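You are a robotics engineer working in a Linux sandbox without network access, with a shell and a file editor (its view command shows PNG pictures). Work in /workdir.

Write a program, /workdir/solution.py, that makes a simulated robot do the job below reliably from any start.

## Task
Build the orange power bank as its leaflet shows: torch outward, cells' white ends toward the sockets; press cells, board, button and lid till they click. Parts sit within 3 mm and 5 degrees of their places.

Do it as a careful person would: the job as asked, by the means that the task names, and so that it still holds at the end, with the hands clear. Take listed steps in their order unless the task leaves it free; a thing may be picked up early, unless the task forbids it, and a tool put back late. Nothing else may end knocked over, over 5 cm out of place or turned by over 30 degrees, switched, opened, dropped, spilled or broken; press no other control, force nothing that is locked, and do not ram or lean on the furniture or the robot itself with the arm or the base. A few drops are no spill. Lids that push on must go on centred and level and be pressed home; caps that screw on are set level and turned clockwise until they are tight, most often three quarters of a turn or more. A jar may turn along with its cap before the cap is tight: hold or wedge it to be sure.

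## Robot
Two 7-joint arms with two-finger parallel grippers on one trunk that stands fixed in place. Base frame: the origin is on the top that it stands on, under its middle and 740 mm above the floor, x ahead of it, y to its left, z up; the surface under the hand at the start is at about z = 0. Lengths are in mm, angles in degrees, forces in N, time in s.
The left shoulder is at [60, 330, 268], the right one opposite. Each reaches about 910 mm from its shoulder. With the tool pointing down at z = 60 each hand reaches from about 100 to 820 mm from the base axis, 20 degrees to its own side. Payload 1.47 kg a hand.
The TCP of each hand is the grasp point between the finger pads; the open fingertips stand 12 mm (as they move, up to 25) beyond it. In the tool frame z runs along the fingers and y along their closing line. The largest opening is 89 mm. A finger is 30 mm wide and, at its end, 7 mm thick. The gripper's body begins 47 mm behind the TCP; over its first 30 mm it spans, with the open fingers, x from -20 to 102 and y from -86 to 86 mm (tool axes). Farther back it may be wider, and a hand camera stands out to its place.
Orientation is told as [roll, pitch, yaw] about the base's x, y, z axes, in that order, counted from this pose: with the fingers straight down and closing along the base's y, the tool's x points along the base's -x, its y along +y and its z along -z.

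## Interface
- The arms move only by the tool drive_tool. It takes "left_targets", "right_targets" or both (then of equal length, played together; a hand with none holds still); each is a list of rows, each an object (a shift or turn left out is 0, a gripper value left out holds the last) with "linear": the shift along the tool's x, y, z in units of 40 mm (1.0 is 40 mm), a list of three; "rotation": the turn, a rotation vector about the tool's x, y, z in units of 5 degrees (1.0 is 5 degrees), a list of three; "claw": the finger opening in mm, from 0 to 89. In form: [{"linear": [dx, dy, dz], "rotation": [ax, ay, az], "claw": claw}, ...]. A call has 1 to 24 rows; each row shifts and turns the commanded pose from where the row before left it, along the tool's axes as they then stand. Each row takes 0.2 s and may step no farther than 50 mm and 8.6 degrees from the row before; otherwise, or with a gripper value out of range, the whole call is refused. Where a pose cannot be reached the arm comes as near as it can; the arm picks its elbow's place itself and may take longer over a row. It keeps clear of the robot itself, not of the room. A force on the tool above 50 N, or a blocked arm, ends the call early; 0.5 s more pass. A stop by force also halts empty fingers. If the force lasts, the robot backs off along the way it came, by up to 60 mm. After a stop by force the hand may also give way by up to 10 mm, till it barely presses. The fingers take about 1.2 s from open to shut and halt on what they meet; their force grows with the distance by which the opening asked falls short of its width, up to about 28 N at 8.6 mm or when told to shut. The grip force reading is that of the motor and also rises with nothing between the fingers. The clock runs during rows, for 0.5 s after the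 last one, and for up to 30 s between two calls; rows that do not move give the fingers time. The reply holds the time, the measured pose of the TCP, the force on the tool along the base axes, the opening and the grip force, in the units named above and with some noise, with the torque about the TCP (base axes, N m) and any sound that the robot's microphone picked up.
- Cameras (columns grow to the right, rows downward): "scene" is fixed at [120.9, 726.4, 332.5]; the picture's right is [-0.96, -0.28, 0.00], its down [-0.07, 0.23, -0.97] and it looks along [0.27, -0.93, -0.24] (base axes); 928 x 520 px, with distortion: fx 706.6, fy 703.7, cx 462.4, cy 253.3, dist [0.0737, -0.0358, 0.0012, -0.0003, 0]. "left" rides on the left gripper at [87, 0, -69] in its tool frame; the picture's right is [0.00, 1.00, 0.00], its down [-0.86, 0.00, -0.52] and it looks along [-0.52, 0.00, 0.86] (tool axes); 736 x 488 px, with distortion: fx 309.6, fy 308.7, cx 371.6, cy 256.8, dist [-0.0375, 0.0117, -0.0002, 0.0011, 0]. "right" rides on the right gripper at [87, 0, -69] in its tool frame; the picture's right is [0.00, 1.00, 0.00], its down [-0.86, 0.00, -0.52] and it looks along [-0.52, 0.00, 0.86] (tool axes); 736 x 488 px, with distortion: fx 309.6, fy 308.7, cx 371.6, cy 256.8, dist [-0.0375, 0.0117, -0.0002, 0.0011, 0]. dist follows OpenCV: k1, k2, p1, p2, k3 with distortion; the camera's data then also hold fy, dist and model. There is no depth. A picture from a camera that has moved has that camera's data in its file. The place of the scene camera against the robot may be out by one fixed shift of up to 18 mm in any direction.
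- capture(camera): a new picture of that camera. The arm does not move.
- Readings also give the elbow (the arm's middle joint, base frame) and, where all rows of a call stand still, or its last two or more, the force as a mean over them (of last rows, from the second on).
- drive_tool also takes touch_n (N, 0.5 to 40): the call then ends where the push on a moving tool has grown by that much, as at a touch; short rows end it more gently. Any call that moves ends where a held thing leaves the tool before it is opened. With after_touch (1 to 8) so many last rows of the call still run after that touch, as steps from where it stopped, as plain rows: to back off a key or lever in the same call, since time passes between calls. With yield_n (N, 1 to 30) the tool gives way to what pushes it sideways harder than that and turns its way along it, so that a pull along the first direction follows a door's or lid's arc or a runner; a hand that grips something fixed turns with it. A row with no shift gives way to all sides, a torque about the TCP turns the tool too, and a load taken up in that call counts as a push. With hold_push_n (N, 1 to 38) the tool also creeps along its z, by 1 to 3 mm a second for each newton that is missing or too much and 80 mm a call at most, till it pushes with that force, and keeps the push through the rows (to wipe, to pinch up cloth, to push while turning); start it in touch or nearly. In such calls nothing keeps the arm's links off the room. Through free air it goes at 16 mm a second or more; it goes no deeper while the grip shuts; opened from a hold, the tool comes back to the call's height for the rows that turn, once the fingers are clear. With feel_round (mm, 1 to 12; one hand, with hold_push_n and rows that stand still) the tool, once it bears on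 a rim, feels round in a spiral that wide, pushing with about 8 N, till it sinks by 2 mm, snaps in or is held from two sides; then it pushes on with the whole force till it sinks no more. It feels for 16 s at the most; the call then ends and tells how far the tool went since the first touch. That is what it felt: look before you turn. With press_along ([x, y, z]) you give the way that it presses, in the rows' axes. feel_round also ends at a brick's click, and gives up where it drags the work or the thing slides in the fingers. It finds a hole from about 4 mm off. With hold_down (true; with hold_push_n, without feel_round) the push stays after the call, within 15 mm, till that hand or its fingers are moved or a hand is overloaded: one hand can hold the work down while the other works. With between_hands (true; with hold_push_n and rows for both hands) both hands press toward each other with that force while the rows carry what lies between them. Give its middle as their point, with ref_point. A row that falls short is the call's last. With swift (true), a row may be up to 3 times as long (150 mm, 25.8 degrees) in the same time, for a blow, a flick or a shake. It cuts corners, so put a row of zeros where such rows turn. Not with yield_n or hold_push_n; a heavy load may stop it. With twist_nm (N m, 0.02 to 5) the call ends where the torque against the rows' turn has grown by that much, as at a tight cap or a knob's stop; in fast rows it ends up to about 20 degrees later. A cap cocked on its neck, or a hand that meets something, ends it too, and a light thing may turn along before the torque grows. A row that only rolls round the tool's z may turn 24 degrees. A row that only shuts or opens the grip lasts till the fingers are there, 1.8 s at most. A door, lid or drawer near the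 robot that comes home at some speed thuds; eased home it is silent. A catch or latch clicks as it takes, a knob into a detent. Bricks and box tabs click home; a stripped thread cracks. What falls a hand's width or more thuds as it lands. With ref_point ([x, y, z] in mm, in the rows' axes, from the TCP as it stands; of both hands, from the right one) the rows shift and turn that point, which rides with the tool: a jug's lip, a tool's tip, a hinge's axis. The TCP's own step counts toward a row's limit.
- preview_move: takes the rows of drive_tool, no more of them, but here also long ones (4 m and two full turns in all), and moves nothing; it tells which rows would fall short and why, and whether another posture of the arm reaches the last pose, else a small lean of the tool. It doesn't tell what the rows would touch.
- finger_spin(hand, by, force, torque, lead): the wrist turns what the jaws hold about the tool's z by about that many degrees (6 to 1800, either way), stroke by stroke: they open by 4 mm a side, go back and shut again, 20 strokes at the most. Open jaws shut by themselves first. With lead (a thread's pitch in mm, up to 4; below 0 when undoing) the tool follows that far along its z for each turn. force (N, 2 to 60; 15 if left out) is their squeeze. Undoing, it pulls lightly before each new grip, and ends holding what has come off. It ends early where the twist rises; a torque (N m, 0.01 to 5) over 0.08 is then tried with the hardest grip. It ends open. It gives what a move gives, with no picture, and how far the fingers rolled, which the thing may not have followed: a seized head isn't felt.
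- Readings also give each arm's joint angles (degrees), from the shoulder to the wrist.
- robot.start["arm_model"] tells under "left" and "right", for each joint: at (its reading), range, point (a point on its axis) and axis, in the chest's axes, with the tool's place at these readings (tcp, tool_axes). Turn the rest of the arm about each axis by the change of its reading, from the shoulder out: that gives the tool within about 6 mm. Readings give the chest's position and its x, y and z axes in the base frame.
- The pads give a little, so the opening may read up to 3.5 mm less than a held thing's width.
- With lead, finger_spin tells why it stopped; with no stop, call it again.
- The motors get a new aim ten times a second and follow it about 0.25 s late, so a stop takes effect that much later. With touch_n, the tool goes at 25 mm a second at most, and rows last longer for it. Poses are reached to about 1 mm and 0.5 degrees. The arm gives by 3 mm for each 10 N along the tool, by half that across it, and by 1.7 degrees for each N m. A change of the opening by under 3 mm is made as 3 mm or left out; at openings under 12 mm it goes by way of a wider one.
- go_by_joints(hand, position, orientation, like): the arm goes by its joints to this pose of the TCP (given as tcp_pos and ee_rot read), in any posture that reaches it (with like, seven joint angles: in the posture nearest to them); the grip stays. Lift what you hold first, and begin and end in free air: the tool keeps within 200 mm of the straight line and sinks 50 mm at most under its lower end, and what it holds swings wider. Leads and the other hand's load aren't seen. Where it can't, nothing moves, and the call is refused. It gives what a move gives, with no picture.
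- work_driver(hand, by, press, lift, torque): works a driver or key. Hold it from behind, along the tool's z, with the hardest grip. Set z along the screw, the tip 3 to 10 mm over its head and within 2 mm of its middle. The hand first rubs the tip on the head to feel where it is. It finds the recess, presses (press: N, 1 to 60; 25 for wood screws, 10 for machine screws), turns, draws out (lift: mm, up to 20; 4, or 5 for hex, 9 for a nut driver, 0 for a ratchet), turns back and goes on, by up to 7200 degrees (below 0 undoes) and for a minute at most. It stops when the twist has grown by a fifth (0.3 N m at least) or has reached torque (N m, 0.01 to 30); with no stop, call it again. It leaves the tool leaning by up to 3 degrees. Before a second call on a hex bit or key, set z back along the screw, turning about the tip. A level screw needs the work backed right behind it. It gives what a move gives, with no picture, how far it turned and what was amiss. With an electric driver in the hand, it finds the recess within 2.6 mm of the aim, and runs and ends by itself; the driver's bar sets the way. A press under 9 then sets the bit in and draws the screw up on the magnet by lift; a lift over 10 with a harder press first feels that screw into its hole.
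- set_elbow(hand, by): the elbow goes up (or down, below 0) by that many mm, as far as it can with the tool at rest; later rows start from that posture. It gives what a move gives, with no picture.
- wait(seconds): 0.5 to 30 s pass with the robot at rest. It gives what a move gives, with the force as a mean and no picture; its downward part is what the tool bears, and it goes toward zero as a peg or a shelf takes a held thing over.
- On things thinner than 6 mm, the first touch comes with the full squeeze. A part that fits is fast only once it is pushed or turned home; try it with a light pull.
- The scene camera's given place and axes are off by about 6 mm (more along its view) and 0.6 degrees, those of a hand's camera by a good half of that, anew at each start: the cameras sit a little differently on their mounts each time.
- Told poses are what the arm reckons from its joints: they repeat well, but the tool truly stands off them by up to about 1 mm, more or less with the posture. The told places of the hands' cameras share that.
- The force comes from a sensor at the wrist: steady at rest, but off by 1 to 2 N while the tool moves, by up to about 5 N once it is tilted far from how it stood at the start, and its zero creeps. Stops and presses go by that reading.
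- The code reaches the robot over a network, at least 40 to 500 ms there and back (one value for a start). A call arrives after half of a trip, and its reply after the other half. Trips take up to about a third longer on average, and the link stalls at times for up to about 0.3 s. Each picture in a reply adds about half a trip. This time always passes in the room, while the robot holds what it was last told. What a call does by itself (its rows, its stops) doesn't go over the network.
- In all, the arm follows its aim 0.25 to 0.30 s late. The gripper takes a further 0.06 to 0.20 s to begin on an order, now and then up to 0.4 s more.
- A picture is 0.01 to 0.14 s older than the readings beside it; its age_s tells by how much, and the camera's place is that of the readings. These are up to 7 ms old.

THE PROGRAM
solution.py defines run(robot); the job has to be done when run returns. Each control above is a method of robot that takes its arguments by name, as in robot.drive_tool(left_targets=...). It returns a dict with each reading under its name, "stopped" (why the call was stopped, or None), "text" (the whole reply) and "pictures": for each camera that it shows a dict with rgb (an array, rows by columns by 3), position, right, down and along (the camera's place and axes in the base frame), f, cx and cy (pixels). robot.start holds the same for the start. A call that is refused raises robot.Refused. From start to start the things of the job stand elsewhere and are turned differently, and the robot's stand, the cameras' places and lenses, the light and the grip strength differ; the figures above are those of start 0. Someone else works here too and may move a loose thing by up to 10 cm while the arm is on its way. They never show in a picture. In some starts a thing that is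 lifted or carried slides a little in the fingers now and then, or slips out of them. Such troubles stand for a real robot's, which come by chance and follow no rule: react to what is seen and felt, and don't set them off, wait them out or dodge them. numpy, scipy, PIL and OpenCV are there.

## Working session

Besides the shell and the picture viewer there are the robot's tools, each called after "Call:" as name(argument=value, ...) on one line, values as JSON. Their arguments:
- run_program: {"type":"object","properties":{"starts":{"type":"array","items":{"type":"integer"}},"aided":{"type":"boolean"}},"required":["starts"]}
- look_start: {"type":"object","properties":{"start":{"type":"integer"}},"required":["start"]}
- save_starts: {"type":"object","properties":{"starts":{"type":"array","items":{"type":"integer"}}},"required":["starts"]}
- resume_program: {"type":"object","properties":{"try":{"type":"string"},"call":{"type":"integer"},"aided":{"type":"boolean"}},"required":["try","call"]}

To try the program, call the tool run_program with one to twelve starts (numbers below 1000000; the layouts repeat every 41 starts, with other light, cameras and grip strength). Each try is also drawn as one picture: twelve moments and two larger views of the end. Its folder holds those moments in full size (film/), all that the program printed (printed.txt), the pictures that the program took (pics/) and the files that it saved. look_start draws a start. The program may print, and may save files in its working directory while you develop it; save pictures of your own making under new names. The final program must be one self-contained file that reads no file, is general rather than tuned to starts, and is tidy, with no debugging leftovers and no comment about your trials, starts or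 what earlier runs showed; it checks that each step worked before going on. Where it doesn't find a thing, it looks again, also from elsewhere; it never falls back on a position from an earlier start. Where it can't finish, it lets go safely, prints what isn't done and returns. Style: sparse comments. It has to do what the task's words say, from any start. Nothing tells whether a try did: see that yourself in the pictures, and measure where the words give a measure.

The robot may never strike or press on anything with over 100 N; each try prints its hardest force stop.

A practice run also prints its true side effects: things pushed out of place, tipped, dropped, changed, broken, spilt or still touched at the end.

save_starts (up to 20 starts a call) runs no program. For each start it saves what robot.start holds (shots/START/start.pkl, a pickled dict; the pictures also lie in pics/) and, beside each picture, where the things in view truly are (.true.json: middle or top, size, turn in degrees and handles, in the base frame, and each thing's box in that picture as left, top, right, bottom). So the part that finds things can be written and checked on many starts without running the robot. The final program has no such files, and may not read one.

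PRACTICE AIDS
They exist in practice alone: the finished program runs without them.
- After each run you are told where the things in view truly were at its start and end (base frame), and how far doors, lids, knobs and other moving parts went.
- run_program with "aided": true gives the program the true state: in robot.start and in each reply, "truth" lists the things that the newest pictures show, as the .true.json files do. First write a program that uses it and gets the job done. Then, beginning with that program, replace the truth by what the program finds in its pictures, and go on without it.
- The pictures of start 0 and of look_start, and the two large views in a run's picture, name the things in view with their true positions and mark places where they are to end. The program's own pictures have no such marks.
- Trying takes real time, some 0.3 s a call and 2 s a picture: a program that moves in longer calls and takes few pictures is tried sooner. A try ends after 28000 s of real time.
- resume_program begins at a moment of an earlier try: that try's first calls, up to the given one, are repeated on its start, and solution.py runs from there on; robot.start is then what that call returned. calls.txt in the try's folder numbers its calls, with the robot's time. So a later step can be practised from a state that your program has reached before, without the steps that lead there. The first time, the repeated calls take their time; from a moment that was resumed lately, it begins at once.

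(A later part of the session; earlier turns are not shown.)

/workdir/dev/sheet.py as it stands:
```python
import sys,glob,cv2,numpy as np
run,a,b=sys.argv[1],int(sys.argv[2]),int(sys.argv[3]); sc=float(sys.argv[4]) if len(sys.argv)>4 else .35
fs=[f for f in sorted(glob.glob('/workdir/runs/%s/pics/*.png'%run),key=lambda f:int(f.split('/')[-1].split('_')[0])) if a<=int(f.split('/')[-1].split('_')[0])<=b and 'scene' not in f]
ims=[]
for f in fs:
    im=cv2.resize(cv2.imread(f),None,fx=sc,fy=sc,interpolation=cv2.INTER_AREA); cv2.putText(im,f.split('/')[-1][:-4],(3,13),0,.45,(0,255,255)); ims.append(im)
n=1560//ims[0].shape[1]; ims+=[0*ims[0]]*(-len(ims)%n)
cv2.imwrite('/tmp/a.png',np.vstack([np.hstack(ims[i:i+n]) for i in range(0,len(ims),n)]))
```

Call:
run_program(starts=[29,235,237,238], aided=true)

```text
start 29: the program ran to its end; ended at 1565 s after 630 calls; force stops 0; side effects: none; picture: runs/080_start29/film.png
truly, at the start (base frame, mm): orange bank shell middle [263.0, -376.0, 6.0], turned -93.0 degrees; white torch plate middle [67.0, -430.0, 15.0], turned -81.0 degrees; blue contact plate middle [74.0, -467.0, 15.0], turned -81.0 degrees; black socket plate middle [80.0, -505.0, 15.0], turned -81.0 degrees; grey foam pad middle [363.0, -544.0, 15.0], turned -92.0 degrees; grey foam pad middle [425.0, -547.0, 15.0], turned -92.0 degrees; green battery cell middle [171.0, -316.0, 9.0], turned 106.0 degrees; green battery cell middle [398.0, -113.0, 9.0], turned 77.0 degrees; green battery cell middle [166.0, -443.0, 9.0], turned -6.0 degrees; green battery cell middle [389.0, -206.0, 9.0], turned 26.0 degrees; red power board middle [248.0, -529.0, 17.0], turned -85.0 degrees; yellow push button middle [357.0, -659.0, 7.0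], turned -92.0 degrees; orange bank lid middle [388.0, -396.0, 7.0], turned -86.0 degrees; grey plate rest middle [74.0, -467.0, 5.0], turned -81.0 degrees; white cell rest middle [255.0, -205.0, 3.0], turned -90.0 degrees; power board rest middle [248.0, -529.0, 7.0], turned -85.0 degrees
truly, at the end (base frame, mm): orange bank shell middle [269.0, -376.0, 6.0], turned -95.0 degrees; white torch plate middle [318.0, -421.0, 1.0], turned 40.0 degrees; blue contact plate middle [74.0, -467.0, 15.0], turned -81.0 degrees; black socket plate middle [80.0, -505.0, 15.0], turned -81.0 degrees; grey foam pad middle [363.0, -544.0, 15.0], turned -92.0 degrees; grey foam pad middle [425.0, -547.0, 15.0], turned -92.0 degrees; green battery cell middle [171.0, -316.0, 9.0], turned 106.0 degrees; green battery cell middle [166.0, -443.0, 9.0], turned -6.0 degrees; green battery cell middle [389.0, -206.0, 9.0], turned 26.0 degrees; red power board middle [248.0, -529.0, 17.0], turned -85.0 degrees; yellow push button middle [357.0, -659.0, 7.0], turned -92.0 degrees; orange bank lid middle [388.0, -396.0, 7.0], turned -86.0 degrees; red scrap tray middle [330.0, 355.0, 10.0], turned -90.0 degrees; leaflet middle [569.0, 200.0, 133.0], turned -90.0 degrees; port board rest middle [215.0, 335.0, 7.0], turned -90.0 degrees; purple back cover middle [275.0, 200.0, 35.0], turned -90.0 degrees
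TROUBLE the torch plate had to be pushed clear

start 235: the program ran to its end; ended at 317 s after 190 calls; force stops 0; side effects: none; picture: runs/080_start235/film.png
truly, at the start (base frame, mm): orange bank shell middle [221.0, -97.0, 6.0], turned -178.0 degrees; white torch plate middle [262.0, -261.0, 15.0], turned -96.0 degrees; blue contact plate middle [258.0, -298.0, 15.0], turned -96.0 degrees; black socket plate middle [254.0, -336.0, 15.0], turned -96.0 degrees; grey foam pad middle [339.0, -382.0, 15.0], turned -89.0 degrees; grey foam pad middle [401.0, -381.0, 15.0], turned -89.0 degrees; green battery cell middle [324.0, -163.0, 9.0], turned 154.0 degrees; green battery cell middle [158.0, -17.0, 9.0], turned 80.0 degrees; green battery cell middle [431.0, -193.0, 9.0], turned 28.0 degrees; green battery cell middle [174.0, 78.0, 9.0], turned -173.0 degrees; red power board middle [221.0, -174.0, 17.0], turned -95.0 degrees; yellow push button middle [204.0, -288.0, 7.0], turned -85.0 degrees; orange bank lid middle [427.0, -21.0, 7.0], turned 90.0 degrees; leaflet middle [615.0, -127.0, 133.0], turned -89.0 degrees; foam pad rest middle [370.0, -381.0, 7.0], turned -89.0 degrees; grey plate rest middle [258.0, -298.0, 5.0], turned -96.0 degrees
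truly, at the end (base frame, mm): orange bank shell middle [213.0, -99.0, 6.0], turned -180.0 degrees; white torch plate middle [303.0, -99.0, 14.0], turned -180.0 degrees; blue contact plate middle [230.0, -99.0, 14.0], turned 180.0 degrees; black socket plate middle [122.0, -99.0, 14.0], turned -179.0 degrees; grey foam pad middle [339.0, -382.0, 15.0], turned -89.0 degrees; grey foam pad middle [401.0, -381.0, 15.0], turned -89.0 degrees; green battery cell middle [324.0, -163.0, 9.0], turned 154.0 degrees; green battery cell middle [158.0, -17.0, 9.0], turned 80.0 degrees; green battery cell middle [431.0, -193.0, 9.0], turned 28.0 degrees; green battery cell middle [174.0, 78.0, 9.0], turned -173.0 degrees; red power board middle [221.0, -174.0, 17.0], turned -95.0 degrees; yellow push button middle [204.0, -288.0, 7.0], turned -85.0 degrees; orange bank lid middle [427.0, -21.0, 7.0], turned 90.0 degrees; purple back cover middle [325.0, 450.0, 35.0], turned -90.0 degrees; leaflet middle [619.0, 450.0, 133.0], turned -90.0 degrees; clamped phone middle [329.0, 450.0, 19.0], turned -90.0 degrees
TROUBLE until

start 237: the program ran to its end; ended at 406 s after 240 calls; force stops 0; side effects: none; picture: runs/080_start237/film.png
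truly, at the start (base frame, mm): orange bank shell middle [157.0, -481.0, 6.0], turned 4.0 degrees; white torch plate middle [207.0, -559.0, 15.0], turned -122.0 degrees; blue contact plate middle [187.0, -592.0, 15.0], turned -122.0 degrees; black socket plate middle [167.0, -624.0, 15.0], turned -122.0 degrees; grey foam pad middle [420.0, -640.0, 15.0], turned -88.0 degrees; grey foam pad middle [482.0, -637.0, 15.0], turned -88.0 degrees; green battery cell middle [224.0, -317.0, 9.0], turned -101.0 degrees; green battery cell middle [476.0, -84.0, 9.0], turned -19.0 degrees; green battery cell middle [330.0, -365.0, 9.0], turned 174.0 degrees; green battery cell middle [135.0, -245.0, 9.0], turned 176.0 degrees; red power board middle [322.0, -500.0, 17.0], turned -114.0 degrees; yellow push button middle [355.0, -560.0, 7.0], turned -155.0 degrees; orange bank lid middle [446.0, -422.0, 7.0], turned -115.0 degrees; leaflet middle [619.0, 150.0, 133.0], turned -90.0 degrees; purple back cover middle [325.0, 150.0, 35.0], turned -90.0 degrees; grey plate rest middle [187.0, -592.0, 5.0], turned -122.0 degrees
truly, at the end (base frame, mm): orange bank shell middle [198.0, -461.0, 6.0], turned 34.0 degrees; white torch plate middle [123.0, -511.0, 14.0], turned 33.0 degrees; blue contact plate middle [184.0, -470.0, 14.0], turned 34.0 degrees; black socket plate middle [274.0, -411.0, 14.0], turned 34.0 degrees; grey foam pad middle [420.0, -640.0, 15.0], turned -88.0 degrees; grey foam pad middle [482.0, -637.0, 15.0], turned -88.0 degrees; green battery cell middle [224.0, -317.0, 9.0], turned -101.0 degrees; green battery cell middle [476.0, -84.0, 9.0], turned -19.0 degrees; green battery cell middle [351.0, -428.0, 9.0], turned 75.0 degrees; green battery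 cell middle [135.0, -245.0, 9.0], turned 176.0 degrees; red power board middle [322.0, -500.0, 17.0], turned -114.0 degrees; yellow push button middle [355.0, -560.0, 7.0], turned -155.0 degrees; orange bank lid middle [446.0, -422.0, 7.0], turned -115.0 degrees; red scrap tray middle [380.0, 305.0, 10.0], turned -90.0 degrees; port board rest middle [265.0, 285.0, 7.0], turned -90.0 degrees
TROUBLE until

start 238: the program ran to its end; ended at 348 s after 167 calls; force stops 0; side effects: none; picture: runs/080_start238/film.png
truly, at the start (base frame, mm): orange bank shell middle [290.0, -123.0, 6.0], turned 3.0 degrees; white torch plate middle [243.0, -253.0, 15.0], turned -83.0 degrees; blue contact plate middle [248.0, -290.0, 15.0], turned -83.0 degrees; black socket plate middle [253.0, -328.0, 15.0], turned -83.0 degrees; grey foam pad middle [362.0, -376.0, 15.0], turned -111.0 degrees; grey foam pad middle [420.0, -398.0, 15.0], turned -111.0 degrees; green battery cell middle [171.0, 29.0, 13.0], turned 36.0 degrees; green battery cell middle [314.0, -15.0, 9.0], turned 173.0 degrees; green battery cell middle [146.0, 137.0, 9.0], turned -30.0 degrees; green battery cell middle [270.0, 132.0, 9.0], turned -14.0 degrees; red power board middle [330.0, -213.0, 17.0], turned -79.0 degrees; yellow push button middle [251.0, -429.0, 7.0], turned -139.0 degrees; orange bank lid middle [464.0, -152.0, 7.0], turned -82.0 degrees; foam pad rest middle [391.0, -387.0, 7.0], turned -111.0 degrees; leaflet middle [623.0, -227.0, 133.0], turned -91.0 degrees; power board rest middle [330.0, -212.0, 7.0], turned -79.0 degrees
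truly, at the end (base frame, mm): orange bank shell middle [290.0, -120.0, 6.0], turned 3.0 degrees; white torch plate middle [199.0, -125.0, 14.0], turned 3.0 degrees; blue contact plate middle [273.0, -120.0, 14.0], turned 3.0 degrees; black socket plate middle [380.0, -115.0, 14.0], turned 3.0 degrees; grey foam pad middle [362.0, -376.0, 15.0], turned -111.0 degrees; grey foam pad middle [420.0, -398.0, 15.0], turned -111.0 degrees; green battery cell middle [171.0, 29.0, 13.0], turned 36.0 degrees; green battery cell middle [314.0, -15.0, 9.0], turned 173.0 degrees; green battery cell middle [146.0, 137.0, 9.0], turned -30.0 degrees; green battery cell middle [270.0, 132.0, 9.0], turned -14.0 degrees; red power board middle [330.0, -213.0, 17.0], turned -79.0 degrees; yellow push button middle [251.0, -429.0, 7.0], turned -139.0 degrees; orange bank lid middle [464.0, -152.0, 7.0], turned -82.0 degrees; purple back cover middle [325.0, 450.0, 35.0], turned -90.0 degrees; leaflet middle [619.0, 450.0, 133.0], turned -90.0 degrees; clamped phone middle [329.0, 450.0, 19.0], turned -90.0 degrees
TROUBLE until
```

```bash
cd /workdir; grep -E '^(>>|ODD)' runs/080_start29/log.txt | grep -v -E "TRUE|paint|lens|relay none" | cut -c1-190 | head -130
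```

```text
>> #17 calibrated left 0.95 [-0.4   0.38  3.9   0.3   0.46  0.12]
>> #32 calibrated right 0.99 [-2.01 -0.93  4.05 -0.54  0.31  0.36]
>> #45 stock 5 1 {}
>> #45 plan torch plate right cost 309 price 146 [  67.34 -430.66] lift 0.0
>> #67 sight torch plate [-0.05  0.19  0.36 -0.   -0.1  -0.55] 0.81 | true-fit [-0.5  0.6 -0.3] -0 tilt 0
>> #70 shut torch plate [-0.21 -0.18 -0.43  0.02  0.    0.05] (40.5, 22.6, array([0.1, 0. , 0.1])) 
>> #77 load torch plate [0.34 0.   0.26 0.   0.62 0.  ] 0.54 | true-fit [ 0.2  0.4 -0.2] 0 tilt 0
>> #77 load torch plate [ 8.35 -0.01  2.76  0.07 -7.93  0.03] 0.83 | true-fit [ 0.6  8.4 -2.8] 0 tilt 0
>> #77 slid torch plate
>> #77 shell  [-0.61  0.23  0.27  0.    0.   -0.09] 0.95 | true-fit [-0.5 -0.4 -0.4] -0 tilt 0
>> #80 shell  [-0.04 -0.3   0.11  0.01 -0.01  0.  ] 0.94 | true-fit [-0.2 -0.4 -0.5] -0 tilt 0
>> #82 down torch plate [-0.96 -0.04 -2.02  0.01  0.13 -0.12] -1.5 
>> #84 shell  [-0.01  0.01  0.21  0.   -0.   -0.02] 0.94 | true-fit [-0.2 -0.4 -0.7] -0 tilt 0
>> #84 slot torch plate 0.2 0.0
>> #91 shell  [ 0.08 -0.06 -0.24  0.   -0.01  0.  ] 0.94 | true-fit [-0.2 -0.3 -0.5] -0 tilt 0
>> #91 check torch plate [ 2.62  2.55 -0.77 -0.4   0.29 -0.71] 0.51 | true-fit [-2.7 18.  -1.9] 134 tilt 90
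>> #91 again the torch plate lies askew
>> #91 plan torch plate left cost 44 price 0 [ 269.7  -288.03] lift 0.0
>> #112 sight torch plate [-1.4  -0.92 -1.1   0.   -2.13  0.38] 0.14 | true-fit [-1.9 16.6 -0.8] 134 tilt 90
>> #112 again the torch plate is not where it was
>> #143 stock 7 1 {}
>> #154 again the torch plate had to be pushed clear
>> #183 stock 7 1 {}
>> #192 again the torch plate had to be pushed clear
>> #213 stock 6 1 {}
>> #224 again the torch plate had to be pushed clear
>> #253 stock 7 1 {}
>> #262 again the torch plate had to be pushed clear
>> #287 stock 7 1 {}
>> #295 again the torch plate had to be pushed clear
>> #315 stock 6 1 {}
>> #323 again the torch plate had to be pushed clear
>> #343 stock 6 1 {}
>> #351 again the torch plate had to be pushed clear
>> #371 stock 6 1 {}
>> #382 again the torch plate had to be pushed clear
>> #408 stock 7 1 {}
>> #418 again the torch plate had to be pushed clear
>> #445 stock 7 1 {}
ODD #453 drive_tool left ['left hand out of reach, approached as far as the arm can: row 10 (row 10: the arm is stretched; short by 5.0 mm and 0.0 degrees)']
>> #455 again the torch plate had to be pushed clear
>> #482 stock 7 1 {}
>> #489 again the torch plate had to be pushed clear
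>> #505 stock 5 1 {}
>> #512 again the torch plate had to be pushed clear
>> #529 stock 5 1 {}
>> #536 again the torch plate had to be pushed clear
>> #552 stock 5 1 {}
>> #559 again the torch plate had to be pushed clear
>> #575 stock 5 1 {}
>> #582 again the torch plate had to be pushed clear
>> #598 stock 5 1 {}
>> #605 again the torch plate had to be pushed clear
>> #621 stock 5 1 {}
>> #628 again the torch plate had to be pushed clear
```

```bash
cd /workdir && for s in 235 237 238; do echo == $s; grep -E '^(>>|ODD)' runs/080_start$s/log.txt | grep -v -E "would fall short|TRUE|paint|lens|relay none|calibr|shell  " | cut -c1-150; done
```

```text
== 235
>> #27 stock 3 1 {}
>> #27 plan torch plate right cost -117 price -200 [ 263.71 -260.37] lift 0.0
>> #55 sight torch plate [ 0.68 -1.36 -0.27  0.   -0.89  0.05] 0.99 | true-fit [-0.3 -0.1  0.1] 0 tilt 0
>> #58 shut torch plate [-0.42  0.14 -0.07  0.09  0.2   0.17] (40.3, 26.9, array([-0.7,  0.1,  0.4])) 
>> #66 load torch plate [-0.63 -0.   -0.6   0.   -0.25  0.  ] 0.99 | true-fit [ 0.5 -0.6  0.5] -0 tilt 0
>> #71 feel torch plate [ 4.88  0.2  -8.64 -0.14  0.1  -0.09] 0 
ODD #72 drive_tool right ['the right tool went since the first touch: [2.7, -0.5, -0.2]']
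>> #72 down torch plate [ 2.53 -0.19 -9.76 -0.82 -0.    0.67] -1.5 
>> #78 feel torch plate [ 4.58 -0.62 -8.32  0.84 -0.   -0.7 ] 0 
ODD #79 drive_tool right ['the right tool went since the first touch: [3.0, 1.2, -12.2]', 'stopped in row 2 (right hand): it sank and bears again, or 
>> #79 down torch plate [-4.12  0.94  0.28  0.84  0.2  -0.87] -1.5 
>> #85 feel torch plate [ 5.43  0.1  -8.3  -0.12 -0.2   0.35] 0 
ODD #86 drive_tool right ['the right tool went since the first touch: [-2.2, 3.7, -12.1]', 'stopped in row 2 (right hand): it sank and bears again, or
>> #86 down torch plate [ 0.61  3.96  3.19  0.09 -0.1   0.01] -1.5 
>> #90 load torch plate [-0.64 -0.   -0.53  0.   -0.27  0.  ] 0.99 | true-fit [-0.4  0.4  0.4] 1 tilt 0
>> #97 down torch plate [ 0.8   0.14  0.05  0.15 -0.1  -0.08] -1.5 
>> #99 slot torch plate 0.9 -0.2
>> #106 check torch plate [ 0.22 -0.73  0.07  0.09  0.04  0.36] 1.0 | true-fit [-0.4  0.1  0.6] -1 tilt 0
>> #106 ==== STEP 1 contact plate real 246s
>> #106 plan contact plate left cost -121 price -200 [ 255.72 -297.72] lift 0.0
>> #123 sight contact plate [ 0.59  2.39 -0.74 -0.    1.07 -1.08] 0.92 | true-fit [-0.   0.5  0.7] 0 tilt 0
>> #126 shut contact plate [ 0.43 -0.46  0.14  0.12  0.    0.21] (40.3, 27.0, array([0.5, 0.3, 0.6])) 
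>> #133 load contact plate [-0.2   0.   -0.77 -0.   -0.73  0.  ] 0.76 | true-fit [-0.   0.1  1.4] -0 tilt 0
>> #138 down contact plate [-0.76 -0.36  0.09  0.03  0.1   0.18] -1.5 
>> #140 slot contact plate -0.3 0.3
>> #147 check contact plate [-0.35 -0.11  0.07 -0.16  0.18 -0.26] 0.71 | true-fit [ 1.1 -0.6  0.3] -0 tilt 0
>> #147 ==== STEP 2 socket plate real 307s
>> #147 plan socket plate left cost -134 price -200 [ 251.8  -335.88] lift 0.0
>> #160 sight socket plate [ 0.3   1.99 -1.44 -0.   -0.38 -0.13] 0.98 | true-fit [0.3 0.4 1.4] 1 tilt 0
>> #163 shut socket plate [-0.28  0.18 -0.36  0.   -0.1   0.02] (40.3, 22.8, array([-0.2,  0.2,  0.4])) 
>> #171 load socket plate [-1.12  0.   -0.57  0.    0.63  0.  ] 1.0 | true-fit [-0.6 -0.1  1.3] 1 tilt 0
>> #178 feel socket plate [-0.75  0.25 -7.11  0.3   0.1  -0.08] 0 
ODD #179 drive_tool left ['the left tool went since the first touch: [0.7, -2.8, -0.1]']
>> #179 down socket plate [-1.53 -3.56 -0.11  0.2  -0.3  -0.28] -1.5 
>> #181 slot socket plate 0.5 0.4
>> #188 check socket plate [ 0.11 -0.13 -0.06  0.38 -0.16  0.28] 0.97 | true-fit [ 0.  -0.3  1.5] 1 tilt 0
== 237
>> #47 stock 5 1 {'cell': 1}
>> #60 stock 9 1 {}
>> #60 plan shell to 197 -460 34 right cost 83 price 0 [ 157.81 -480.78] lift 0.0
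>> #74 sight shell [-0.31  0.39  0.19 -0.   -0.    0.17] 0.95 | true-fit [-0.5 -0.6 -0.7] -0 tilt 0
>> #77 shut shell [-0.23  0.   -0.95  0.1  -0.11 -0.23] (46.5, 24.1, array([0. , 0. , 0.5])) 
>> #84 down shell [-0.04 -0.54 -0.39 -0.1  -0.11 -0.11] -4 
>> #87 plan torch plate right cost -107 price -200 [ 207.22 -559.58] lift 0.0
>> #105 sight torch plate [ 0.42 -0.9   0.27 -0.   -1.17 -0.35] 0.97 | true-fit [ 0.8  0.5 -0.2] -0 tilt 0
>> #108 shut torch plate [-0.4   0.1  -0.22  0.01 -0.1  -0.26] (40.5, 22.9, array([-0.2,  0.2,  0.6])) 
>> #116 load torch plate [-0.61  0.    0.3   0.   -0.29 -0.  ] 0.8 | true-fit [-0.2 -0.1 -0.9] -0 tilt 0
>> #125 feel torch plate [-2.52 -0.55 -8.68 -0.02 -0.1   0.23] 0 
ODD #126 drive_tool right ['the right tool went since the first touch: [-0.8, -2.6, -12.2]', 'stopped in row 2 (right hand): it sank and bears again, 
>> #126 down torch plate [ 3.36 -2.7   2.16  0.08 -0.   -0.05] -1.5 
>> #134 feel torch plate [-2.86 -0.27 -8.28  0.02 -0.    0.05] 0 
ODD #135 drive_tool right ['the right tool went since the first touch: [-0.1, -3.0, -6.3]', 'stopped in row 2 (right hand): it sank and bears again, o
>> #135 down torch plate [ 1.15 -3.04 -3.03  0.02 -0.    0.05] -1.5 
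>> #137 slot torch plate 0.5 -0.4
>> #144 check torch plate [ 0.32 -0.16 -0.34  0.1  -0.03 -0.2 ] 0.98 | true-fit [-0.4  0.7 -0.1] -0 tilt 0
>> #144 ==== STEP 1 contact plate real 337s
>> #144 plan contact plate right cost -107 price -200 [ 187.58 -591.79] lift 0.0
>> #157 sight contact plate [-0.08 -0.58  0.44 -0.    1.03  0.07] 0.95 | true-fit [-0.1 -0.6 -0.3] -0 tilt 0
>> #160 shut contact plate [ 0.09 -0.02  0.29  0.   -0.1   0.07] (40.5, 27.7, array([-0.5,  0.3,  0.1])) 
>> #171 load contact plate [-0.11 -0.   -0.6  -0.   -0.58 -0.  ] 0.88 | true-fit [0.5 0.3 0.4] -0 tilt 0
>> #176 down contact plate [-0.26  0.26 -0.36  0.   -0.2   0.24] -1.5 
>> #178 slot contact plate -0.4 -0.2
>> #185 check contact plate [-0.13 -0.09  0.   -0.02  0.05 -0.06] 0.83 | true-fit [ 0.7 -0.1  0.4] -0 tilt 0
>> #185 ==== STEP 2 socket plate real 405s
>> #185 plan socket plate right cost -89 price -200 [ 167.52 -624.16] lift 0.0
>> #201 sight socket plate [ 1.71 -0.29 -0.06 -0.   -4.44 -0.42] 0.9 | true-fit [0.6 1.5 0.2] -0 tilt 0
>> #204 shut socket plate [-0.3  -0.17 -0.03 -0.06 -0.    0.1 ] (40.5, 22.4, array([-0.5,  0.5,  0.8])) 
>> #214 load socket plate [-1.37  0.    0.22  0.    0.33  0.01] 0.86 | true-fit [ 0.3 -0.1  0.4] 1 tilt 0
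>> #223 feel socket plate [ 3.46  0.86 -5.39  0.18  0.1   0.04] 0 
ODD #224 drive_tool right ['the right tool went since the first touch: [1.1, 2.2, -6.6]', 'stopped in row 2 (right hand): it sank and bears again, or 
>> #224 down socket plate [ 1.5  -0.9   1.29 -0.02  0.4   0.04] -1.5 
>> #226 slot socket plate 1.3 0.1
>> #233 check socket plate [ 0.14  0.25 -0.01 -0.03  0.01 -0.08] 0.83 | true-fit [ 0.5 -0.2 -0.7] 0 tilt 0
== 238
>> #26 stock 3 1 {'torch plate': 1, 'contact plate': 1, 'socket plate': 1}
>> #40 stock 7 1 {}
>> #40 plan torch plate left cost -106 price -200 [ 242.82 -253.59] lift 0.0
>> #55 sight torch plate [-0.09  0.19  0.35  0.   -0.38 -0.04] 0.96 | true-fit [ 0.   0.5 -0.6] -0 tilt 0
>> #58 shut torch plate [-0.04  0.47 -0.82  0.07  0.1  -0.11] (40.6, 23.1, array([-0.2, -0.2,  0.1])) 
>> #63 SLIDE torch plate [-0.28 -0.65  2.89  0.  ] w 40.6
>> #67 load torch plate [ 0.13 -0.   -0.79  0.    0.27  0.  ] 0.79 | true-fit [-0.3  0.6 -2. ] -0 tilt 0
>> #72 feel torch plate [  6.45   0.91 -10.18  -0.09   0.1   -0.18] 0 
ODD #73 drive_tool left ['the left tool went since the first touch: [0.7, 0.6, -9.6]', 'stopped in row 2 (left hand): it sank and bears again, or is h
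>> #73 down torch plate [ 1.99  0.54 -1.88  0.16  0.1  -0.26] -1.5 
>> #75 slot torch plate 0.2 -0.4
>> #82 check torch plate [-0.22 -0.46  0.08  0.03  0.05  0.26] 0.98 | true-fit [ 0.2  0.6 -0.4] -0 tilt 0
>> #82 ==== STEP 1 contact plate real 228s
>> #82 plan contact plate left cost -132 price -200 [ 248.07 -291.05] lift 0.0
>> #95 sight contact plate [-0.8   0.38  0.64  0.    1.51 -0.71] 0.88 | true-fit [-0.3  0.2 -0.7] -0 tilt 0
>> #98 shut contact plate [-0.01  0.24 -0.06  0.16 -0.1  -0.16] (40.6, 22.2, array([-0.3, -0.3,  0.3])) 
>> #106 load contact plate [ 0.28 -0.   -1.    0.   -0.3  -0.  ] 0.62 | true-fit [-0.3  0.8 -0.3] 0 tilt 0
>> #106 load contact plate [ 0.15 -0.01 -1.44  0.   -0.54 -0.  ] 0.61 | true-fit [-0.2  0.8  0.1] 0 tilt 0
>> #111 down contact plate [ 0.28  0.09 -0.69 -0.17  0.   -0.09] -1.5 
>> #113 slot contact plate 0.1 0.0
>> #120 check contact plate [ 0.27  2.28 -0.02 -0.21  0.12 -0.33] 0.77 | true-fit [ 0.3 -1.8 -0.2] 0 tilt 0
>> #120 ==== STEP 2 socket plate real 297s
>> #120 plan socket plate left cost -155 price -200 [ 252.53 -328.94] lift 0.0
>> #133 sight socket plate [-0.56  0.32  0.4  -0.    0.89 -1.3 ] 0.98 | true-fit [ 0.2  0.3 -0.5] -0 tilt 0
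>> #136 shut socket plate [-0.37  0.23 -0.7   0.2  -0.1   0.2 ] (40.6, 27.9, array([-0.1, -0.4,  0.4])) 
>> #139 SLIDE socket plate [-0.05 -0.67  2.4   0.  ] w 40.6
>> #143 load socket plate [-0.61 -0.   -3.38  0.    0.3   0.  ] 0.97 | true-fit [0.1 0.1 0.1] 0 tilt 0
>> #143 slid socket plate
>> #154 feel socket plate [ 0.76  0.38 -8.98  0.   -0.3  -0.13] 0 
ODD #155 drive_tool left ['the left tool went since the first touch: [-1.9, 4.2, -9.5]', 'stopped in row 2 (left hand): it sank and bears again, or is
>> #155 down socket plate [-0.79 -3.8   0.71 -0.2   0.1   0.17] -1.5 
>> #157 slot socket plate -0.8 -0.4
>> #164 check socket plate [-0.38 -0.11 -0.31  0.12 -0.05 -0.44] 0.9 | true-fit [-0.2  0.1 -0.1] 0 tilt 0
```

```bash
cd /workdir && grep -E '^(>>|   hunt)' runs/080_start29/log.txt | grep -v -E "paint|lens" | sed -n '/#112 again/,/#382/p' | awk '/relay none/{c++; next} /hunt/{if($(NF-3)+0>0.5 || $(NF-4)+0>0.5) print; next} {if(c) print "  relay none x" c; c=0; print}' | cut -c1-160 | head -90; python3 dev/sheet.py 080_start29 75 420 0.3
```

```text
>> #112 again the torch plate is not where it was
   hunt lying torch plate 0.00 0.88 [ 267.16 -269.31    0.61]
   hunt prone torch plate 0.00 0.82 [ 267.1  -269.34    0.97]
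   hunt lying torch plate 0.00 0.88 [ 267.16 -269.31    0.68]
   hunt prone torch plate 0.00 0.81 [ 267.07 -269.3     0.94]
   hunt torch plate 0.00 0.29 [ 474.94 -425.99   21.1 ]
   hunt torch plate 0.00 0.63 [473.85  34.38   4.11]
   hunt torch plate 0.00 0.65 [475.25  37.74   0.19]
>> #143 stock 7 1 {}
  relay none x2
>> #154 again the torch plate had to be pushed clear
   hunt lying torch plate 0.00 0.98 [ 321.15 -273.2    -0.07]
   hunt prone torch plate 0.00 0.89 [ 321.13 -273.19   -0.09]
   hunt torch plate 0.00 0.28 [ 460.35 -215.18    3.6 ]
   hunt lying torch plate 0.00 0.98 [ 321.15 -273.2    -0.07]
>> #183 stock 7 1 {}
  relay none x1
>> #192 again the torch plate had to be pushed clear
   hunt torch plate 0.12 0.02 [  66.04 -429.24    4.3 ]
   hunt torch plate 0.12 0.01 [  74.84 -427.88    4.4 ]
   hunt prone torch plate 0.00 0.92 [ 324.07 -274.41   -0.21]
   hunt lying torch plate 0.00 0.94 [ 324.06 -274.44   -0.14]
   hunt torch plate 0.00 0.25 [ 475.28 -287.57   25.1 ]
   hunt torch plate 0.00 0.43 [ 469.87 -333.43   24.7 ]
>> #213 stock 6 1 {}
  relay none x1
>> #224 again the torch plate had to be pushed clear
   hunt lying torch plate 0.00 0.99 [ 322.16 -271.26    0.2 ]
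   hunt prone torch plate 0.00 0.90 [ 322.16 -271.29    0.22]
   hunt torch plate 0.00 0.61 [474.49  33.22   3.83]
   hunt torch plate 0.00 0.57 [476.62  35.29   0.74]
   hunt torch plate 0.00 0.52 [ 475.95 -234.98    4.14]
   hunt lying torch plate 0.00 0.99 [ 322.16 -271.26    0.2 ]
>> #253 stock 7 1 {}
  relay none x1
>> #262 again the torch plate had to be pushed clear
   hunt torch plate 0.12 0.03 [ 279.11 -282.7     3.1 ]
   hunt prone torch plate 0.00 0.93 [ 326.43 -272.49    0.05]
   hunt lying torch plate 0.00 0.95 [ 326.43 -272.51    0.06]
   hunt torch plate 0.00 0.33 [ 460.89 -171.84    0.2 ]
>> #287 stock 7 1 {}
  relay none x1
>> #295 again the torch plate had to be pushed clear
   hunt prone torch plate 0.00 0.92 [ 327.72 -273.36   -0.03]
   hunt lying torch plate 0.00 0.96 [ 327.72 -273.39    0.03]
>> #315 stock 6 1 {}
  relay none x1
>> #323 again the torch plate had to be pushed clear
   hunt prone torch plate 0.00 0.92 [ 331.3  -274.36    0.14]
   hunt lying torch plate 0.00 0.94 [ 331.31 -274.39    0.21]
   hunt torch plate 0.00 0.31 [ 472.87 -405.54   22.1 ]
>> #343 stock 6 1 {}
  relay none x1
>> #351 again the torch plate had to be pushed clear
   hunt prone torch plate 0.00 0.92 [ 332.66 -275.69   -0.02]
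   hunt lying torch plate 0.00 0.96 [ 332.64 -275.7     0.02]
>> #371 stock 6 1 {}
  relay none x1
>> #382 again the torch plate had to be pushed clear
```

View /tmp/a.png

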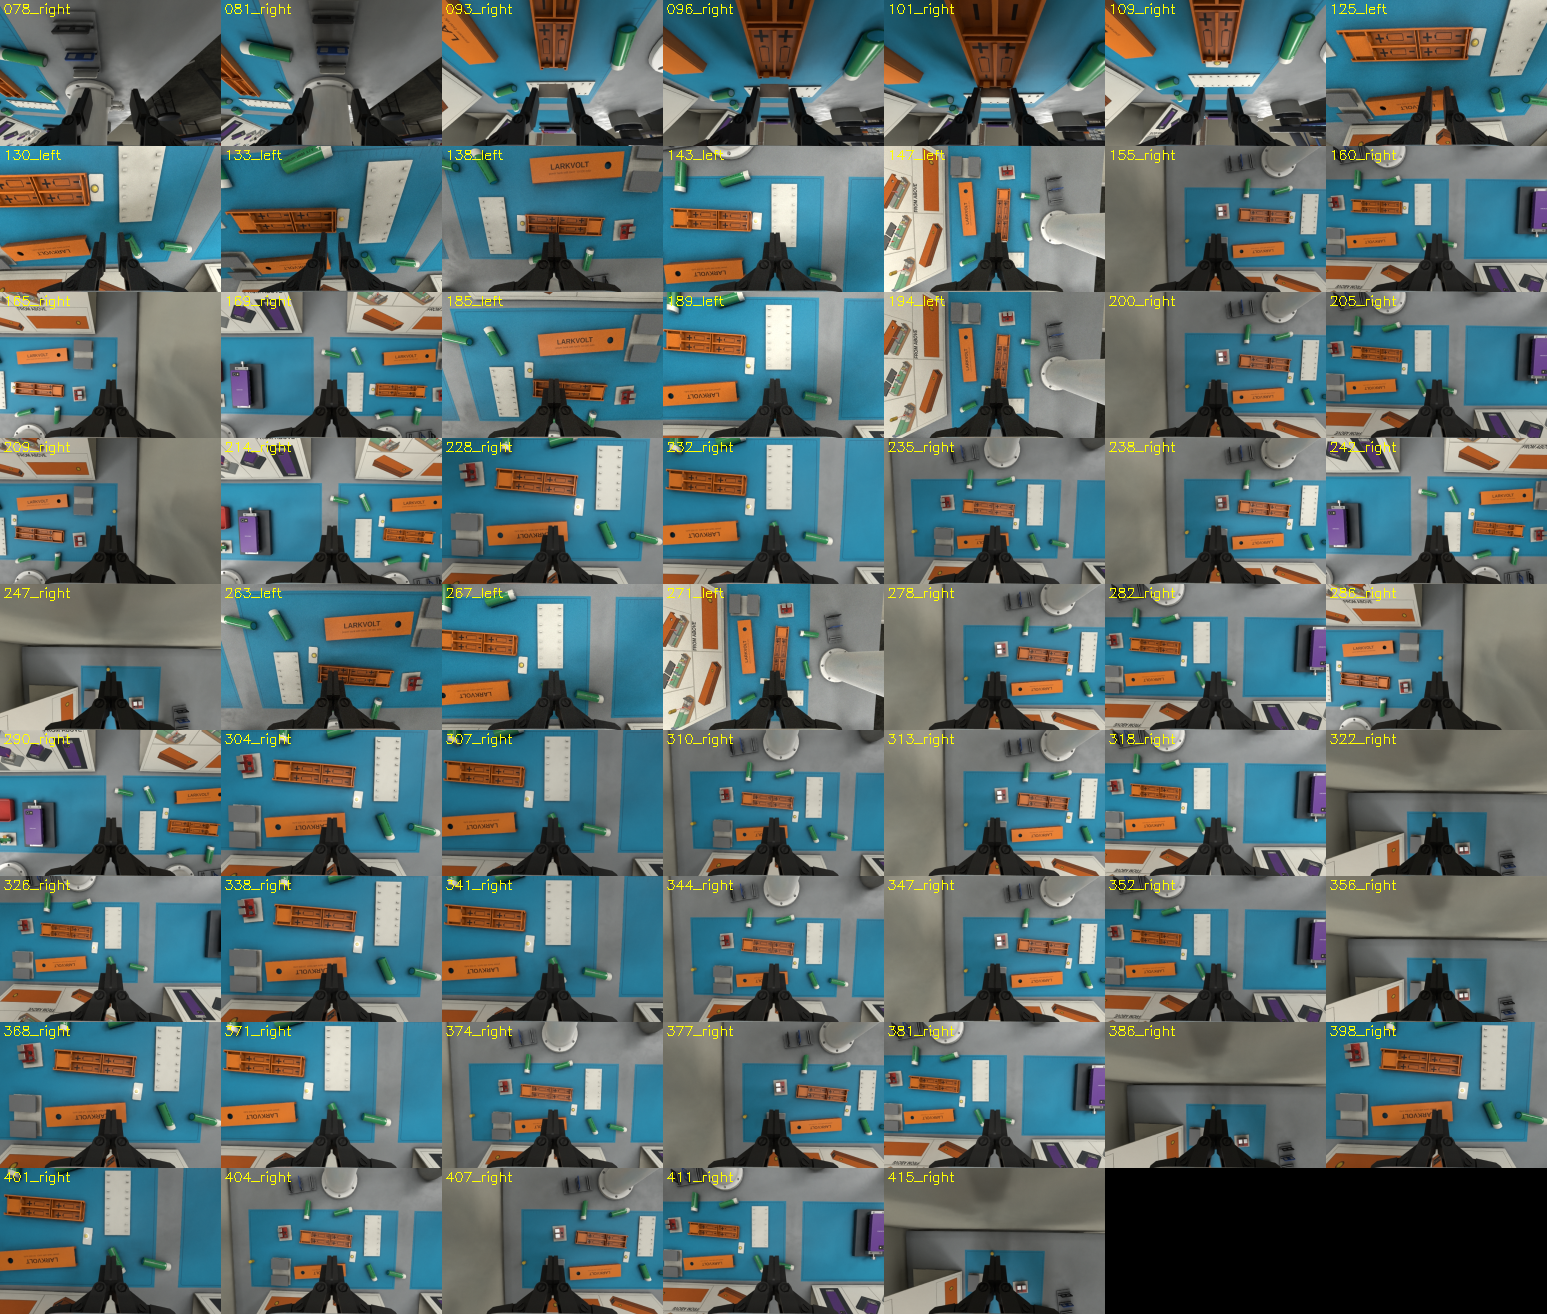

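```bash
cd /workdir && grep -E '^#(14[4-9]|15[0-4]|18[4-9]|19[0-2]|21[4-9]|22[0-4]|25[4-9]|26[0-2]) ' runs/080_start29/log.txt | sed 's/ q=.*//; s/M=\[[^]]*\]//' | cut -c1-200; grep -E "^#(150|151|152|189|190|191|221|222|223|259|260|261) " runs/080_start29/log.txt | sed 's/.* q=\[[^]]*\]//' | cut -c1-200
```

```text
#144 go_by_joints right {} t=262.1 p=[517.1, -269.7, 667.1] r=[32.1, -14.0, -95.0] F=[-0.2, 0.4, -0.2]  w=0.0 g=22.8
#145 go_by_joints left {} t=265.6 p=[532.3, 105.9, 271.8] r=[2.0, -2.4, 138.6] F=[0.1, -0.1, 0.0]  w=0.0 g=22.8
#146 go_by_joints left {} t=268.2 p=[229.4, -265.9, 169.0] r=[0.0, -11.9, 175.9] F=[0.3, -0.2, 0.1]  w=0.0 g=23.2
#147 go_by_joints left {} t=269.5 p=[230.0, -265.5, 68.7] r=[0.0, -11.9, 175.9] F=[0.2, -0.3, 0.2]  w=0.0 g=22.3
#148 preview_move left {} ['every row is in reach']
#149 drive_tool left {} t=271.4 p=[230.2, -266.5, 52.0] r=[0.0, -11.9, 175.9] F=[0.1, -0.2, 0.3]  w=0.0 g=23.1
#150 drive_tool left {'touch_n': 3} t=274.9 p=[229.7, -266.9, 26.8] r=[0.0, -11.9, 175.9] F=[0.1, -0.2, -0.1]  w=0.0 g=23.3
#151 drive_tool left {'touch_n': 8} t=280.3 p=[289.0, -271.0, 27.6] r=[0.1, -11.9, 175.8] F=[-0.7, -0.2, 2.7]  w=0.0 g=22.8
#152 drive_tool left {'touch_n': 8} t=281.2 p=[291.0, -270.8, 27.7] r=[0.1, -11.9, 175.8] F=[-0.6, -0.6, 2.8]  w=0.0 g=22.3
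#153 drive_tool left {} t=282.2 p=[287.3, -271.2, 26.7] r=[0.0, -11.8, 175.9] F=[0.9, 0.0, 1.6]  w=0.0 g=22.4
#154 drive_tool left {} t=284.1 p=[286.1, -270.6, 68.2] r=[0.0, -11.9, 175.9] F=[0.3, -0.1, -0.1]  w=0.0 g=22.9
#184 go_by_joints right {} t=362.6 p=[327.6, -178.1, 143.1] r=[20.8, 0.7, -138.0] F=[0.6, 0.2, -0.2]  w=0.0 g=22.9
#185 go_by_joints right {} t=364.4 p=[290.2, -261.2, 69.7] r=[-0.3, -23.9, -94.2] F=[0.3, -0.5, -0.3]  w=0.0 g=22.8
#186 preview_move right {} ['every row is in reach']
#187 drive_tool right {} t=365.6 p=[290.4, -260.7, 53.0] r=[-0.2, -23.9, -94.3] F=[0.3, -0.3, -0.3]  w=0.0 g=22.1
#188 drive_tool right {'touch_n': 3} t=369.1 p=[290.6, -260.7, 28.4] r=[-0.2, -23.8, -94.3] F=[0.5, -0.2, 0.4]  w=0.0 g=22.5
#189 drive_tool right {} t=370.0 p=[290.2, -260.7, 29.4] r=[-0.1, -23.8, -94.3] F=[0.3, -0.2, 0.0]  w=0.0 g=22.6
#190 drive_tool right {'touch_n': 8} t=372.6 p=[315.1, -263.1, 29.4] r=[-0.2, -23.8, -94.3] F=[0.3, -0.1, -0.4]  w=0.0 g=22.2
#191 drive_tool right {} t=373.7 p=[310.1, -262.4, 29.5] r=[-0.1, -23.8, -94.3] F=[0.8, -0.5, -0.3]  w=0.0 g=22.9
#192 drive_tool right {} t=375.5 p=[310.1, -262.0, 71.1] r=[-0.1, -23.8, -94.3] F=[0.2, -0.3, -0.6]  w=0.0 g=22.7
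#214 go_by_joints right {} t=440.3 p=[535.5, -565.8, 439.1] r=[8.3, 19.9, 177.3] F=[0.1, 0.5, -0.3]  w=0.0 g=22.9
#215 go_by_joints right {} t=442.8 p=[517.0, -269.9, 667.2] r=[32.3, -14.2, -95.2] F=[0.2, 0.2, -0.3]  w=0.0 g=22.5
#216 go_by_joints left {} t=445.4 p=[601.4, 159.0, 317.3] r=[-4.5, 2.3, 83.8] F=[0.2, 0.1, 0.1]  w=0.0 g=22.8
#217 go_by_joints left {} t=447.9 p=[406.2, -282.2, 236.3] r=[-8.2, 5.4, 61.0] F=[0.2, -0.2, 0.2]  w=0.0 g=22.7
#218 go_by_joints left {} t=450.0 p=[341.8, -302.3, 69.5] r=[-0.2, -12.0, 40.9] F=[0.4, 0.0, -0.3]  w=0.0 g=23.0
#219 preview_move left {} ['every row is in reach']
#220 drive_tool left {} t=451.3 p=[341.5, -301.7, 52.1] r=[-0.2, -12.0, 40.9] F=[0.4, -0.1, 0.1]  w=0.0 g=22.9
#221 drive_tool left {'touch_n': 3} t=454.7 p=[341.6, -302.1, 27.2] r=[-0.2, -12.0, 40.9] F=[0.3, 0.1, 0.1]  w=0.0 g=22.9
#222 drive_tool left {'touch_n': 8} t=457.5 p=[325.9, -283.5, 27.8] r=[-0.2, -12.0, 40.9] F=[0.2, 0.0, 1.2]  w=0.0 g=22.9
#223 drive_tool left {} t=458.6 p=[328.5, -286.8, 27.2] r=[-0.2, -12.0, 40.9] F=[0.3, 0.0, 0.0]  w=0.0 g=22.5
#224 drive_tool left {} t=461.2 p=[328.7, -287.1, 68.7] r=[-0.2, -12.0, 40.9] F=[0.4, -0.2, 0.0]  w=0.0 g=22.5
#254 go_by_joints right {} t=544.8 p=[328.6, -166.5, 143.7] r=[-1.6, 20.3, 131.4] F=[0.4, 0.2, -0.2]  w=0.0 g=22.5
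#255 go_by_joints right {} t=546.4 p=[290.7, -258.7, 69.5] r=[-0.1, 24.2, 85.0] F=[0.4, -0.4, 0.3]  w=0.0 g=22.6
#256 preview_move right {} ['every row is in reach']
#257 drive_tool right {} t=547.7 p=[290.3, -257.9, 52.7] r=[0.1, 23.8, 85.2] F=[0.3, -0.4, -0.2]  w=0.0 g=23.0
#258 drive_tool right {'touch_n': 3} t=551.2 p=[290.6, -258.9, 28.4] r=[0.1, 23.8, 85.2] F=[0.4, -0.4, 0.7]  w=0.0 g=22.3
#259 drive_tool right {} t=552.0 p=[290.8, -258.8, 29.5] r=[0.0, 23.8, 85.2] F=[0.6, -0.2, -0.1]  w=0.0 g=22.3
#260 drive_tool right {'touch_n': 8} t=554.7 p=[315.4, -260.7, 29.3] r=[0.1, 23.8, 85.2] F=[0.2, -0.4, -0.2]  w=0.0 g=22.2
#261 drive_tool right {} t=555.8 p=[310.5, -259.9, 29.3] r=[0.0, 23.8, 85.2] F=[0.3, -0.3, 0.0]  w=0.0 g=22.2
#262 drive_tool right {} t=557.6 p=[310.3, -259.7, 71.6] r=[0.0, 23.8, 85.2] F=[0.4, -0.5, -0.5]  w=0.0 g=23.0
```

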